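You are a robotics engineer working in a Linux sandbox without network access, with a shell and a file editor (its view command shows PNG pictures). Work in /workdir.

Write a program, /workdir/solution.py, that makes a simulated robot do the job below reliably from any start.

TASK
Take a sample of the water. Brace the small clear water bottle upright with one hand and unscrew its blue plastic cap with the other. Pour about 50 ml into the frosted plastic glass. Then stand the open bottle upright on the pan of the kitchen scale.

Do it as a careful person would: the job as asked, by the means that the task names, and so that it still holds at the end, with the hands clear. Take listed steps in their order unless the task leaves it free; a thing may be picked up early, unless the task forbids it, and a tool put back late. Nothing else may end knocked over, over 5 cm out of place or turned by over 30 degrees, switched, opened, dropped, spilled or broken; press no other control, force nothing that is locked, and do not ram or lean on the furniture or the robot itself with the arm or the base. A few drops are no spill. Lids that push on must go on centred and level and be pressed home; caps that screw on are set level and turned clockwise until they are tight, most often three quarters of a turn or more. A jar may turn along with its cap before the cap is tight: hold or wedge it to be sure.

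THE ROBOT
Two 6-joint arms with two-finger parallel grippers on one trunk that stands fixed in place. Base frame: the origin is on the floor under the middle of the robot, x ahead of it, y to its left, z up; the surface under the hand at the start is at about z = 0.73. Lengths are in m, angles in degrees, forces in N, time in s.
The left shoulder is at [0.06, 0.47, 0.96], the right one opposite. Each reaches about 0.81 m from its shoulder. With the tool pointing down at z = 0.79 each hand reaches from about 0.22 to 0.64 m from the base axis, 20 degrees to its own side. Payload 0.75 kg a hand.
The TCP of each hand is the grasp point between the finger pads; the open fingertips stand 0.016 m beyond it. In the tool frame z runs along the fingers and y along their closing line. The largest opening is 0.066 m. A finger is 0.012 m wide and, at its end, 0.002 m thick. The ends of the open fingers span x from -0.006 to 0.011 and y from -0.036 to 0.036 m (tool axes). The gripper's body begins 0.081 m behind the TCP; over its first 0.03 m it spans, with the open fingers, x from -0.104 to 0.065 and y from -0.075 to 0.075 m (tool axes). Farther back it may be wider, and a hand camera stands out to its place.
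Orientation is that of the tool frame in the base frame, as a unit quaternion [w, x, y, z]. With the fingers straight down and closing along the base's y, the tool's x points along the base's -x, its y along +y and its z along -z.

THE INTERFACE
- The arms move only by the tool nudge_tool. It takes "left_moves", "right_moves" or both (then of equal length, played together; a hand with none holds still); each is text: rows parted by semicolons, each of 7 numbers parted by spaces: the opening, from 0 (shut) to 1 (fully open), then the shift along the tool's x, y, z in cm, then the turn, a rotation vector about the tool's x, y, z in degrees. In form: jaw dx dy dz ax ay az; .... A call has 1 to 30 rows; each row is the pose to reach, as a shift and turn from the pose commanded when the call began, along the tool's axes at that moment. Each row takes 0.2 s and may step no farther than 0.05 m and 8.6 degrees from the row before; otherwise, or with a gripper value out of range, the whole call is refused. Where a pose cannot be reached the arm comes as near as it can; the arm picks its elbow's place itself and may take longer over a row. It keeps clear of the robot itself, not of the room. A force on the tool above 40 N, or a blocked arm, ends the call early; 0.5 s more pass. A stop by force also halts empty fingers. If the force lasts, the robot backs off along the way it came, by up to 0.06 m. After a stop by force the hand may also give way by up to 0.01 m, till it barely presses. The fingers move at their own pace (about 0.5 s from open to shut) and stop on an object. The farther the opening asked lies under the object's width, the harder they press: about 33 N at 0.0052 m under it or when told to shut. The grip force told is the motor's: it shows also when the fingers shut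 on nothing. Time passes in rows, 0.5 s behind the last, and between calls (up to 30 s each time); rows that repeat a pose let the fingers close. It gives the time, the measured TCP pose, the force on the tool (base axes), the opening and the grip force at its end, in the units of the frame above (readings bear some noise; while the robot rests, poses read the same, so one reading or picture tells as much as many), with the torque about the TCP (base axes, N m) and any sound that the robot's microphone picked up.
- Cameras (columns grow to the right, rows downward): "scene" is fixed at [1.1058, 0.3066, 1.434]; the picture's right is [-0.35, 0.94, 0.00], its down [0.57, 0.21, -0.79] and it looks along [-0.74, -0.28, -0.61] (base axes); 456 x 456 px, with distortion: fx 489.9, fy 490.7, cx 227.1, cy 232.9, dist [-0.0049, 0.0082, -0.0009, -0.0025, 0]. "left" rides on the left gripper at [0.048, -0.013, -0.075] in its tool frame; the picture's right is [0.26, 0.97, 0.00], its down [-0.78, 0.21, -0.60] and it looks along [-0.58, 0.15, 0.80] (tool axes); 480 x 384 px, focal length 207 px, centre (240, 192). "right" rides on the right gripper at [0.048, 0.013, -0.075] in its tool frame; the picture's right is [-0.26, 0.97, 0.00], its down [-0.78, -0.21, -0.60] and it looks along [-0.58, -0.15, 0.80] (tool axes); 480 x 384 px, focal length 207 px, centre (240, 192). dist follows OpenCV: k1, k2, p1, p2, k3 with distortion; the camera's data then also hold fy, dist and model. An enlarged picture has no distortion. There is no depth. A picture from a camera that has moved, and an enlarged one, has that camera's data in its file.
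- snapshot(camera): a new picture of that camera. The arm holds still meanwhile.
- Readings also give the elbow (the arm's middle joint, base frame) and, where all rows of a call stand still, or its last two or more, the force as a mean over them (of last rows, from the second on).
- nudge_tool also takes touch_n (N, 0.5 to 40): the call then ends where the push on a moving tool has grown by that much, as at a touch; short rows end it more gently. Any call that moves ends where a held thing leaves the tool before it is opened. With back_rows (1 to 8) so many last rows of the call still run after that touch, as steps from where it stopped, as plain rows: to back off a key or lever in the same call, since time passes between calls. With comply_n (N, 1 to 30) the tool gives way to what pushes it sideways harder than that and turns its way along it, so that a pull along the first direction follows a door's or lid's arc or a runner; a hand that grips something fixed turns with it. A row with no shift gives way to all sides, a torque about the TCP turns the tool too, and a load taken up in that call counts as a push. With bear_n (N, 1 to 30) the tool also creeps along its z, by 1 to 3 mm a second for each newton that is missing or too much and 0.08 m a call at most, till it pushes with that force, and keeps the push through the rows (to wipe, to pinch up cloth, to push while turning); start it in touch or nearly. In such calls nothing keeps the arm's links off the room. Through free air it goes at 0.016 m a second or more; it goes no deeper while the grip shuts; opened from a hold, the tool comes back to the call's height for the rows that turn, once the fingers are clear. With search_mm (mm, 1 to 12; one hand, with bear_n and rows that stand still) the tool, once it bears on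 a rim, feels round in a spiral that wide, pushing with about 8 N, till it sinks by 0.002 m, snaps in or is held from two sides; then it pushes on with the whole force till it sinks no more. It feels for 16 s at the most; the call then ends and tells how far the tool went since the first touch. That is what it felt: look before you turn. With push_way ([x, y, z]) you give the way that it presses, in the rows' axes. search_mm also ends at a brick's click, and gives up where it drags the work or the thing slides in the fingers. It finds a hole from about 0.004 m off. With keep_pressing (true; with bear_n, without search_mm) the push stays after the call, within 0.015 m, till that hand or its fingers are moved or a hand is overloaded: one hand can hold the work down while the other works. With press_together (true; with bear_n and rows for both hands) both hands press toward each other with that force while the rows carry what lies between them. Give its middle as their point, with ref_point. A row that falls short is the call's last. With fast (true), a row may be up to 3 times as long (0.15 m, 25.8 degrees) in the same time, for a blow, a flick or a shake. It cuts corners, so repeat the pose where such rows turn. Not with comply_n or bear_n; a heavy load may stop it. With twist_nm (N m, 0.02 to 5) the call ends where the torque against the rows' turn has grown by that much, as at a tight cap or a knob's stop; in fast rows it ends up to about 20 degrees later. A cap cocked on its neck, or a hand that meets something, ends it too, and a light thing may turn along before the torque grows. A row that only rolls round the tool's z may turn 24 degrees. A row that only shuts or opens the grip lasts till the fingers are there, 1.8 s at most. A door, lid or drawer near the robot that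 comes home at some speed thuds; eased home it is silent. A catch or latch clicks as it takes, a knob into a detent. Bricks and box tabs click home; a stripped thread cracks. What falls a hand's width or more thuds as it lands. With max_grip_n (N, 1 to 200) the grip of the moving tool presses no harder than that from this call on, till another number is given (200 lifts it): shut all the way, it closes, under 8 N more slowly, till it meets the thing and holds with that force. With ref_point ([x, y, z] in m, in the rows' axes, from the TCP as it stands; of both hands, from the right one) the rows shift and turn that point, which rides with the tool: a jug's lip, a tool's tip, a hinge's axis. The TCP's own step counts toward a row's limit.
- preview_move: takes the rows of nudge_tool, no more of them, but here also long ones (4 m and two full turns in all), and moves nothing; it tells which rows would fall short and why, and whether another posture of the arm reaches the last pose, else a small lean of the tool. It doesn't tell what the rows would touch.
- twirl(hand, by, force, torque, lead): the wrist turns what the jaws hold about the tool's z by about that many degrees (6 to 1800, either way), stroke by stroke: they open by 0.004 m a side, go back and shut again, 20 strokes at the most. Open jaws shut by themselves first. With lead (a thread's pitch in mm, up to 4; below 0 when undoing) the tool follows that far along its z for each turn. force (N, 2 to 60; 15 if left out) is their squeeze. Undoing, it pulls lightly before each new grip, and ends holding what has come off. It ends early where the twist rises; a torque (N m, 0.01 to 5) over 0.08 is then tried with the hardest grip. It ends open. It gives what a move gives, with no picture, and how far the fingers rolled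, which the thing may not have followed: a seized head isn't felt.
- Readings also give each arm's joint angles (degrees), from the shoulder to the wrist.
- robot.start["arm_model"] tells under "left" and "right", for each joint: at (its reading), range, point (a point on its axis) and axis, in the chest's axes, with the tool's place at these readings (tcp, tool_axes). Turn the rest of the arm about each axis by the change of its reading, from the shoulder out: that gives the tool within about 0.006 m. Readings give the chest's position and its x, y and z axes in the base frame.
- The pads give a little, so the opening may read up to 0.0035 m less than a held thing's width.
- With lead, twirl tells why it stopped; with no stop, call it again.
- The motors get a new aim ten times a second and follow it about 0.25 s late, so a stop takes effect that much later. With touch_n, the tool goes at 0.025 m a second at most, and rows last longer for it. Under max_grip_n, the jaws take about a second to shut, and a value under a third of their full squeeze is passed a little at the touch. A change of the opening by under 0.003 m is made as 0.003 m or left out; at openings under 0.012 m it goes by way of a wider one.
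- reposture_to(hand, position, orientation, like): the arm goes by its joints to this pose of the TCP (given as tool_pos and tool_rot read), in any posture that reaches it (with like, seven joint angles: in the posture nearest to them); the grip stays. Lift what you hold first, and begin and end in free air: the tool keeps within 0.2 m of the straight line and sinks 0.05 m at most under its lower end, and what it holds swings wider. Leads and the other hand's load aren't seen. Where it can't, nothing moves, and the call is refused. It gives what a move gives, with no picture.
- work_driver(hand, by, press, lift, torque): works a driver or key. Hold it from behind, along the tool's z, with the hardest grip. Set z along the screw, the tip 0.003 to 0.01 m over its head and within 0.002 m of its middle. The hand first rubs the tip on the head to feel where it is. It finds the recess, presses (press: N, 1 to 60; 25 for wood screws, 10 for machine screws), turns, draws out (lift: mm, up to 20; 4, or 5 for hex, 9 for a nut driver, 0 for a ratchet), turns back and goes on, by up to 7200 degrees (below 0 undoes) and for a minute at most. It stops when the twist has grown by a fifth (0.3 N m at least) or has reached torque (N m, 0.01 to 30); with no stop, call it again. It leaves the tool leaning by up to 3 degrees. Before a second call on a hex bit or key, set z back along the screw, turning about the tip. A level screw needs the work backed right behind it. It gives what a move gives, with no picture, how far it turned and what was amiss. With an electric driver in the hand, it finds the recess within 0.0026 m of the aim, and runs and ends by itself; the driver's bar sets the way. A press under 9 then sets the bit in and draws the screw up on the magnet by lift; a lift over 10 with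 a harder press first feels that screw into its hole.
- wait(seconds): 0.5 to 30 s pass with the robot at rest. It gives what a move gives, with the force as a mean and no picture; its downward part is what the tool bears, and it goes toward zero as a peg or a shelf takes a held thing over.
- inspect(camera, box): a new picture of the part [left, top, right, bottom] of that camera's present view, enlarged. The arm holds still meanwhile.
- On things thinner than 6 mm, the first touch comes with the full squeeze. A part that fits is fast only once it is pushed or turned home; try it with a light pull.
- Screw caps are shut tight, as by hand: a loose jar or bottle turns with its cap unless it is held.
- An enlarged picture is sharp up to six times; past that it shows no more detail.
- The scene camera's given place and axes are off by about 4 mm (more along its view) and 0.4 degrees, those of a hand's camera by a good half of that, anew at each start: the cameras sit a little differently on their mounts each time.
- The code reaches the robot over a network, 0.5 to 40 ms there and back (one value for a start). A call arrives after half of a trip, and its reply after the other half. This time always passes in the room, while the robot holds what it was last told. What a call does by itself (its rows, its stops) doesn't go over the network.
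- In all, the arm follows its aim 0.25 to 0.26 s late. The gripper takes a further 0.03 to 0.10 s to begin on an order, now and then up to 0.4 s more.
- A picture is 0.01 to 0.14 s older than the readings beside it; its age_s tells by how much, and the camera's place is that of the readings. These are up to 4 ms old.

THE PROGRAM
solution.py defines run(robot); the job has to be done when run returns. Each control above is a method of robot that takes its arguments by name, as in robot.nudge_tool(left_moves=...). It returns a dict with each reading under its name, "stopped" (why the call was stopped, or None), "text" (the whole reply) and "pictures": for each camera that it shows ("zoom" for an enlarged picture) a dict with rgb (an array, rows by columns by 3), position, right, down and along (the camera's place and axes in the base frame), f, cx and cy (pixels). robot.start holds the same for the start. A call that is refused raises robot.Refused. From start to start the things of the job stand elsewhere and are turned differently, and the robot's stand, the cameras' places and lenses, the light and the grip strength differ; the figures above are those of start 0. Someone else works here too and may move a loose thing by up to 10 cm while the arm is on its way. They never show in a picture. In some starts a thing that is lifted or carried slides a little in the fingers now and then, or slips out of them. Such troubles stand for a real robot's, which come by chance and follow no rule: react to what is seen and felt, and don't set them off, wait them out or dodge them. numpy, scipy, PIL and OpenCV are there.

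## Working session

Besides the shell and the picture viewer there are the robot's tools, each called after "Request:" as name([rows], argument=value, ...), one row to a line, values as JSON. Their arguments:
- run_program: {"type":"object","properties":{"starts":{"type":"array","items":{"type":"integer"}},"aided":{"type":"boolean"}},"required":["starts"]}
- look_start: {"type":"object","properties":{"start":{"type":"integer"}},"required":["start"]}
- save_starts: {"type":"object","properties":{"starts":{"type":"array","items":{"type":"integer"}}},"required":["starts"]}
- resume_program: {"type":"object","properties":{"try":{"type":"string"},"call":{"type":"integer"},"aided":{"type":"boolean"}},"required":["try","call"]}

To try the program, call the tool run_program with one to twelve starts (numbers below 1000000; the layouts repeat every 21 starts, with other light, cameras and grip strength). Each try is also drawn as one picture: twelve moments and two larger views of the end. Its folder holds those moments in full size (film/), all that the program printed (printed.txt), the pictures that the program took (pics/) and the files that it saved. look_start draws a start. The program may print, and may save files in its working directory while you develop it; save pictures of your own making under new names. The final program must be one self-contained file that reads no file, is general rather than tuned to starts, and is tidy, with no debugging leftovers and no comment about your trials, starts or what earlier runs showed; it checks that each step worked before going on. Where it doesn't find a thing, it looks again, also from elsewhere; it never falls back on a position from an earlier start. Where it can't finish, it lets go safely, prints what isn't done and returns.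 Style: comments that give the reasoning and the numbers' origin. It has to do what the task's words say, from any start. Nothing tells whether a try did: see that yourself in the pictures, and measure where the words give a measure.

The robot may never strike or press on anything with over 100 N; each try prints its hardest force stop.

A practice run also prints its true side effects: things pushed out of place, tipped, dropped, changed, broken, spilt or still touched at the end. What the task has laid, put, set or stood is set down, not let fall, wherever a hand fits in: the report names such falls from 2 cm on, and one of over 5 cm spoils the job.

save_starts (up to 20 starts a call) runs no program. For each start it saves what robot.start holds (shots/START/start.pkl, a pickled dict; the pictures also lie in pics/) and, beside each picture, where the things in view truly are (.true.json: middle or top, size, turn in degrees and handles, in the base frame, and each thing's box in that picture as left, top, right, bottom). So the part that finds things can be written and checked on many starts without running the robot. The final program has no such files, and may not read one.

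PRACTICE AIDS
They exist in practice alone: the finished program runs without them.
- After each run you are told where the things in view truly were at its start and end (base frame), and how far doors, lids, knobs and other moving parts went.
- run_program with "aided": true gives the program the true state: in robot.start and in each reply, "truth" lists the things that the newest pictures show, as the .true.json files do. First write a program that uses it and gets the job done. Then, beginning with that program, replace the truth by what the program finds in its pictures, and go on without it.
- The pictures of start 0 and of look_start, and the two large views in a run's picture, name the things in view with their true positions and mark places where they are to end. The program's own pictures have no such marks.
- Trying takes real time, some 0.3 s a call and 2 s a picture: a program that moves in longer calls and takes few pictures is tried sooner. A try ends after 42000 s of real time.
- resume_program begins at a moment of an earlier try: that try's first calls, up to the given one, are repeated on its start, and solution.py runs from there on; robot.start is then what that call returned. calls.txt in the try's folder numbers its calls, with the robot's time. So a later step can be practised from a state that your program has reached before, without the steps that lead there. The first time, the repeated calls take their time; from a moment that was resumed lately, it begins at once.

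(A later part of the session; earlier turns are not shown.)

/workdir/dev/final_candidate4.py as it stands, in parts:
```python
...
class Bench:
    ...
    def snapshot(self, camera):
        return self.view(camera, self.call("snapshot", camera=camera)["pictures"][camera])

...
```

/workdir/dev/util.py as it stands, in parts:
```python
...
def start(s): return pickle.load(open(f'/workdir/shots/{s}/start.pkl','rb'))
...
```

View /tmp/m.png

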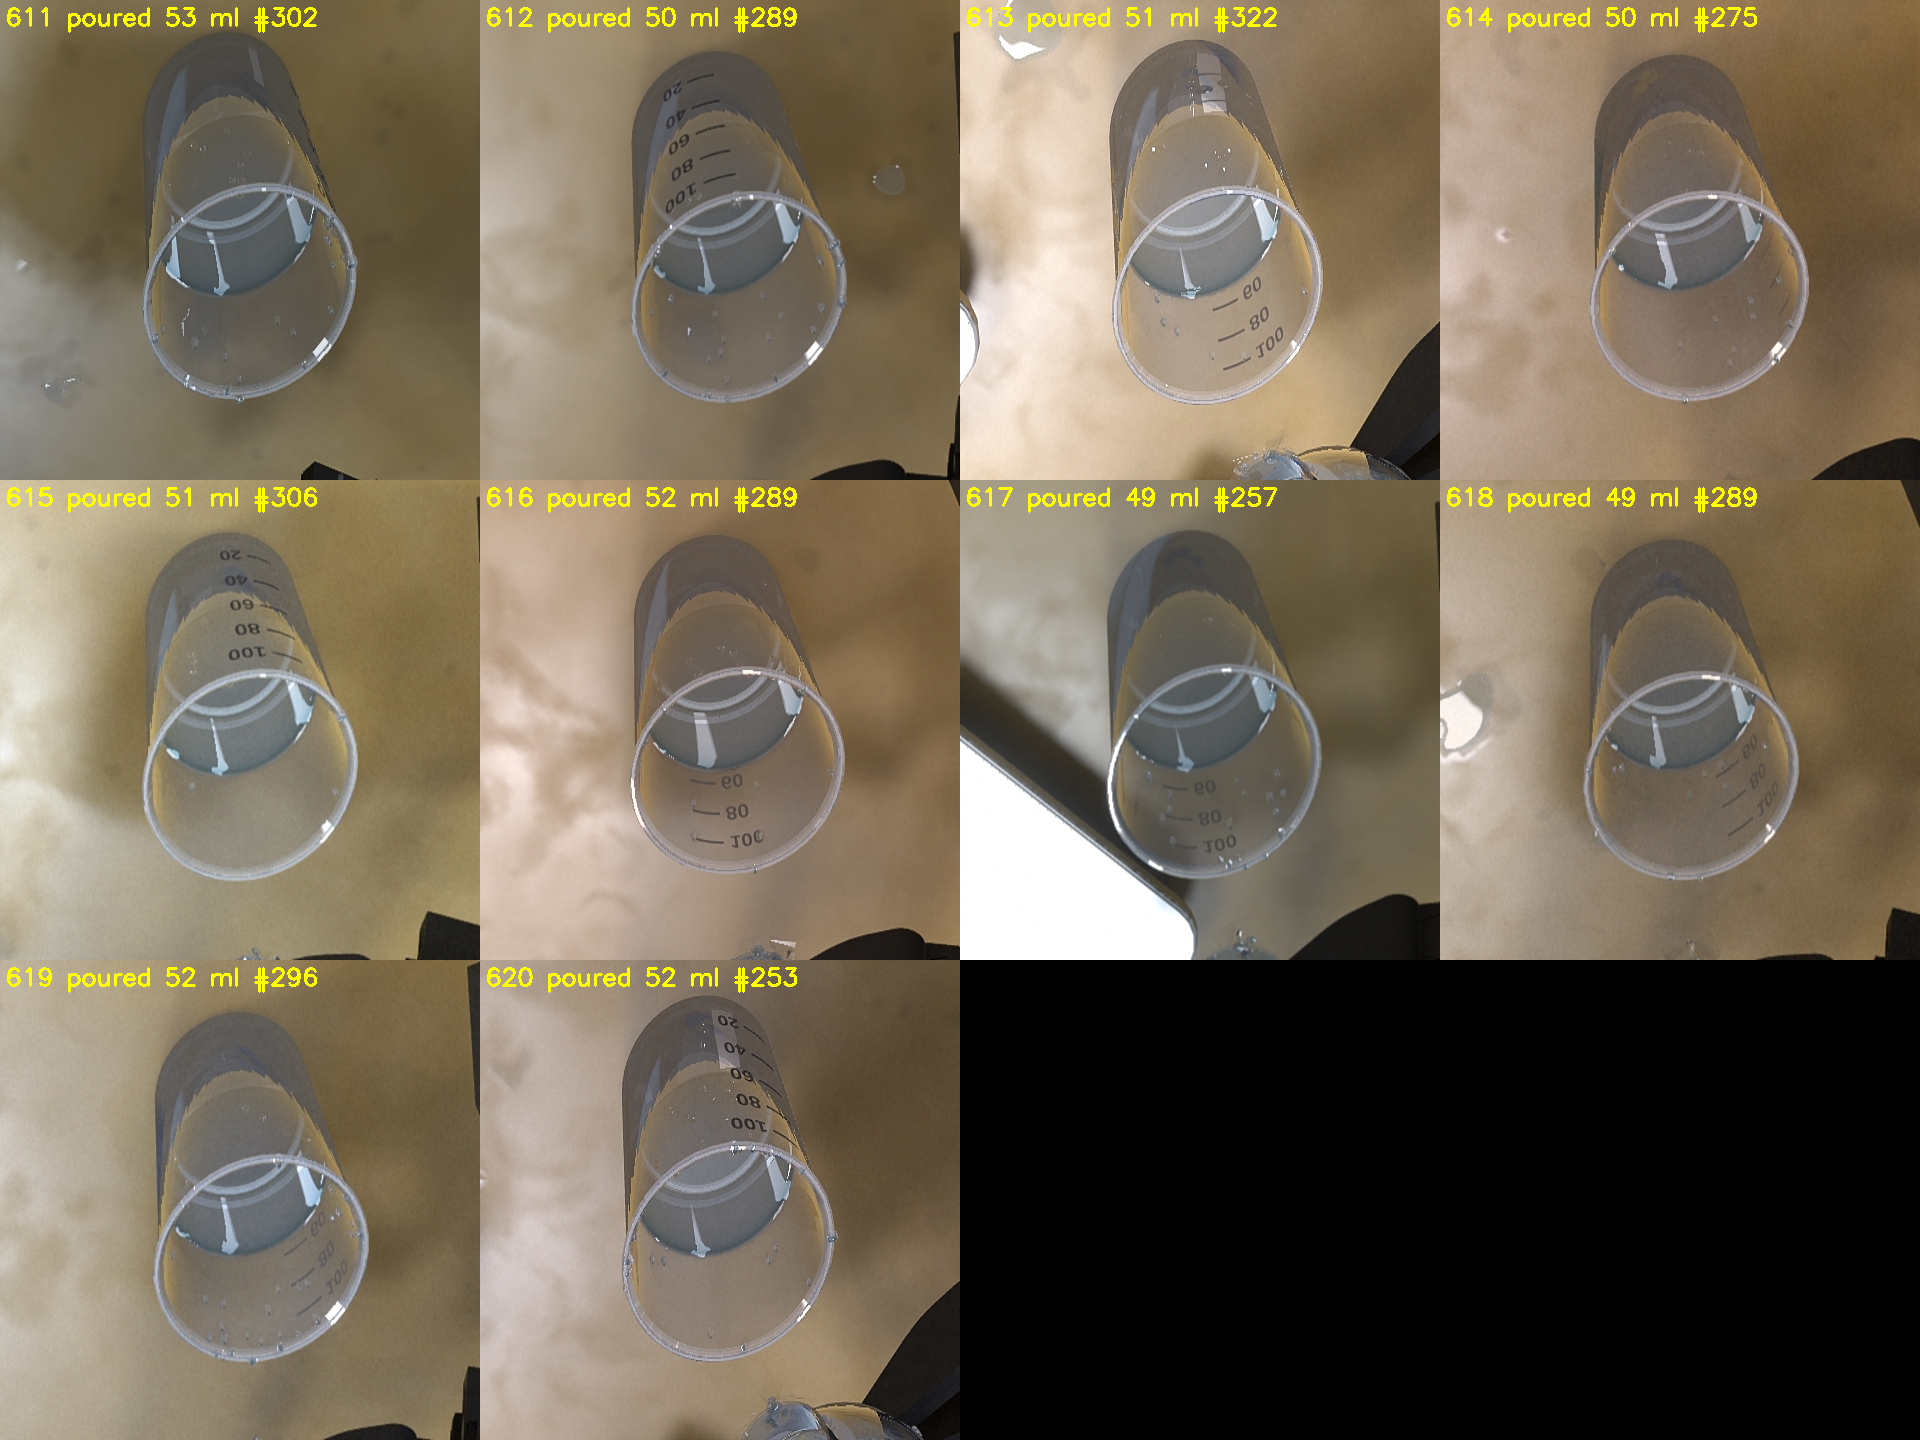

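View /tmp/e.png

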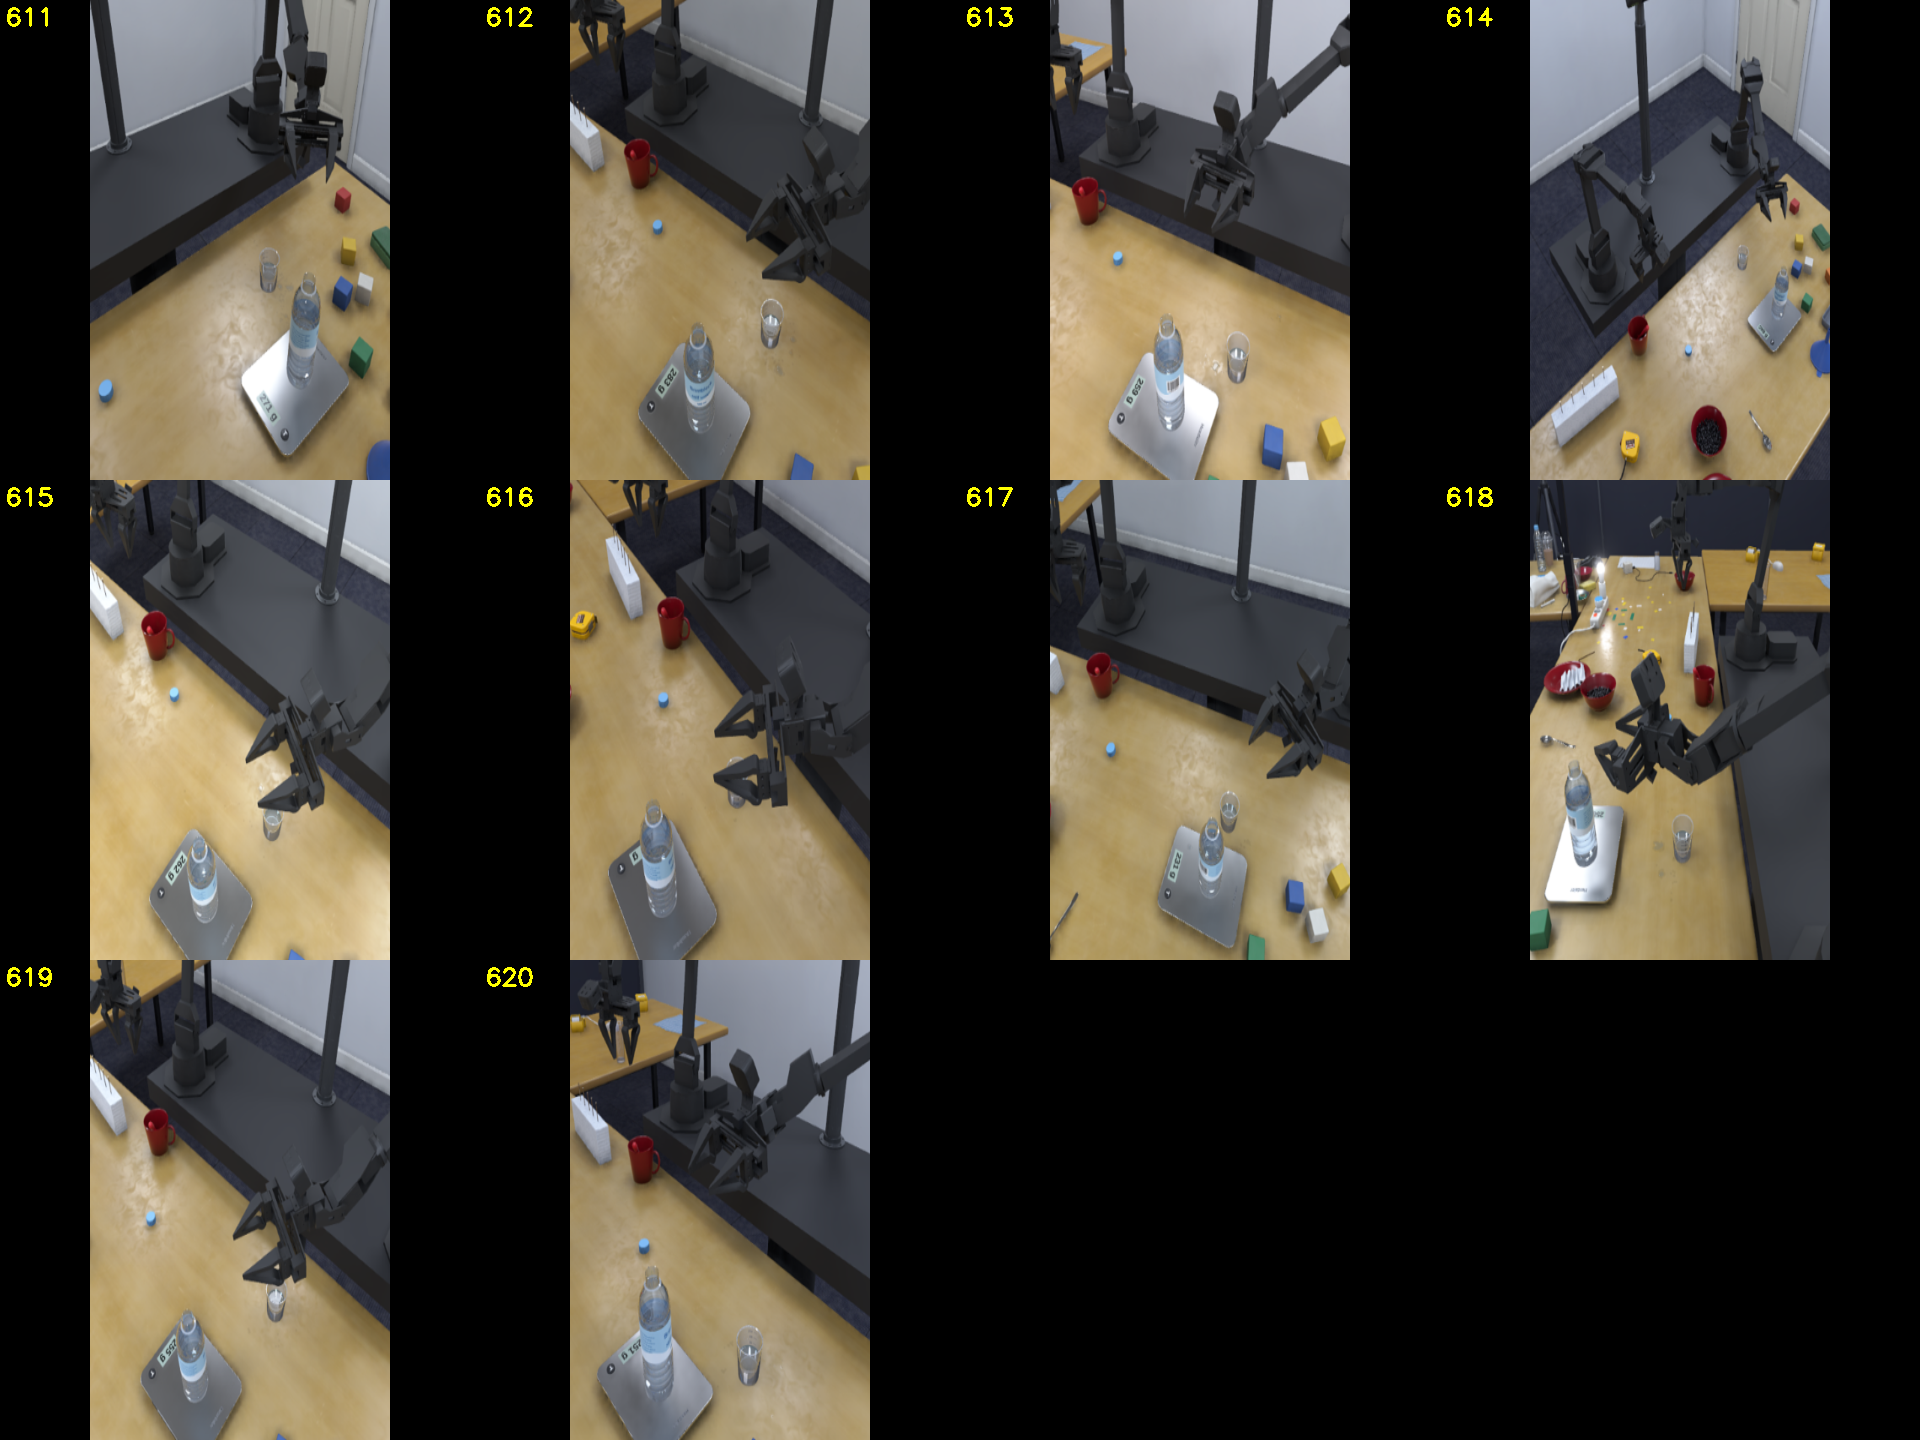

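```bash
cd /workdir && cmp solution.py dev/final_candidate4.py && cat > solution.py <<'EOF'
def run(robot):
    print("\n".join(line for line in robot.start["text"].split("\n") if not line.startswith(("right", "chest"))))
    robot.snapshot(camera="scene")
EOF
```

```text
(no output)
```

Request:
resume_program(try="062_start613", call=145)

```text
start 613: the program ran to its end; ended at 190 s after 1 calls; force stops 1, the hardest at 40 N; side effects: bottle blue is still touched; picture: runs/063_start613/film.png
truly, at the start (base frame, m): still water bottle middle [0.422, -0.141, 0.826], turned -63.0 degrees; frosted plastic glass middle [0.452, 0.172, 0.763], turned 83.0 degrees; kitchen scale pan top [0.61, 0.068, 0.748], turned 0.0 degrees; bottle cap middle [0.422, -0.141, 0.918], turned -63.0 degrees; plastic spoon middle [0.267, -0.496, 0.785], turned -149.0 degrees; wooden cube middle [0.555, 0.295, 0.75], turned -78.0 degrees; kitchen scale middle [0.61, 0.05, 0.739], turned 0.0 degrees; large plastic mug middle [0.251, -0.49, 0.773], turned 120.0 degrees; wooden cube middle [0.485, 0.41, 0.75], turned -49.0 degrees; kitchen scale tare button middle [0.665, -0.036, 0.749], slid to -0.0 (shut 0.0, open 0.002); wooden cube middle [0.585, 0.355, 0.75], turned -63.0 degrees
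truly, at the end (base frame, m): still water bottle middle [0.393, -0.097, 0.853], turned -61.0 degrees; frosted plastic glass middle [0.452, 0.172, 0.763], turned 83.0 degrees; kitchen scale pan top [0.61, 0.068, 0.748], turned 0.0 degrees; bottle cap middle [0.347, -0.296, 0.738], turned 83.0 degrees; plastic spoon middle [0.267, -0.496, 0.785], turned -149.0 degrees; large plastic mug middle [0.251, -0.49, 0.773], turned 120.0 degrees; kitchen scale middle [0.61, 0.05, 0.739], turned 0.0 degrees; kitchen scale tare button middle [0.665, -0.036, 0.749], slid to -0.0 (shut 0.0, open 0.002); steel nail middle [0.307, -0.714, 0.835], turned -97.0 degrees
truly, parts that move: kitchen scale tare button slides from 0 (shut) to 2 (open) mm: -0 at the start, -0 to -0 on the way, -0 at the end
time_s: 190.1
left_tool_pos: [0.3846, -0.1171, 0.8904]
left_tool_rot: [0.389, 0.522, 0.707, -0.278]
left_contact_force: [-6.5, 9.2, 0.2]
left_torque: [-0.1, -0.22, 0.3]
left_finger_gap: 0.0508
left_finger_force: 23.6
left_joint angles: [57.5, 41.9, 0.0, 77.0, -111.6, -13.0, 103.2]
left_elbow: [0.1911, 0.264, 1.144]
left joints allow a turn about the tool's z of: [280.0, -70.0]
stops so far: 1, the hardest at 40 N
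stopped in row 3 (left hand): the force on the tool passed its limit at 40 N (the readings are from after the stop); the commanded pose is now the measured one
```

```bash
cd /workdir && cp dev/final_candidate4.py solution.py && cmp solution.py runs/062_start620/solution.py && cmp solution.py runs/061_start600/solution.py && echo "solution.py is the file that ran 600-620"
```

```text
solution.py is the file that ran 600-620
```

View /workdir/runs/063_start613/film.png

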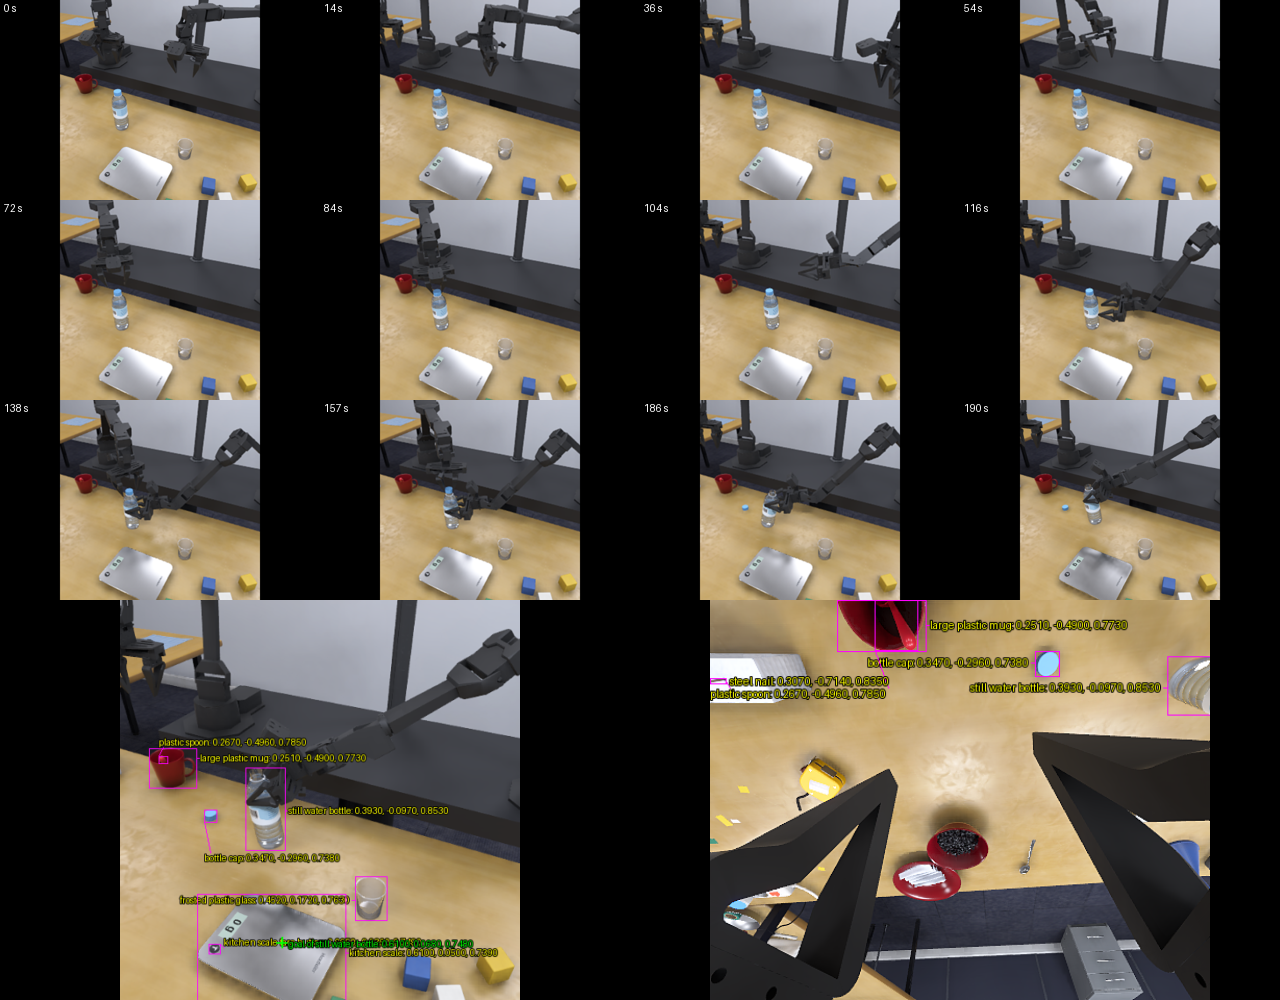

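```bash
cd /workdir && cmp solution.py runs/062_start620/solution.py && python -m py_compile solution.py && echo ok && cat runs/06[12]_*/printed.txt | sort | uniq -c
```

```text
ok
     21 done
      1 poured 46 ml
      1 poured 48 ml
      3 poured 49 ml
      5 poured 50 ml
      4 poured 51 ml
      5 poured 52 ml
      1 poured 53 ml
      1 poured 54 ml
      2 taking the bottle anew: the bottle has slipped
```

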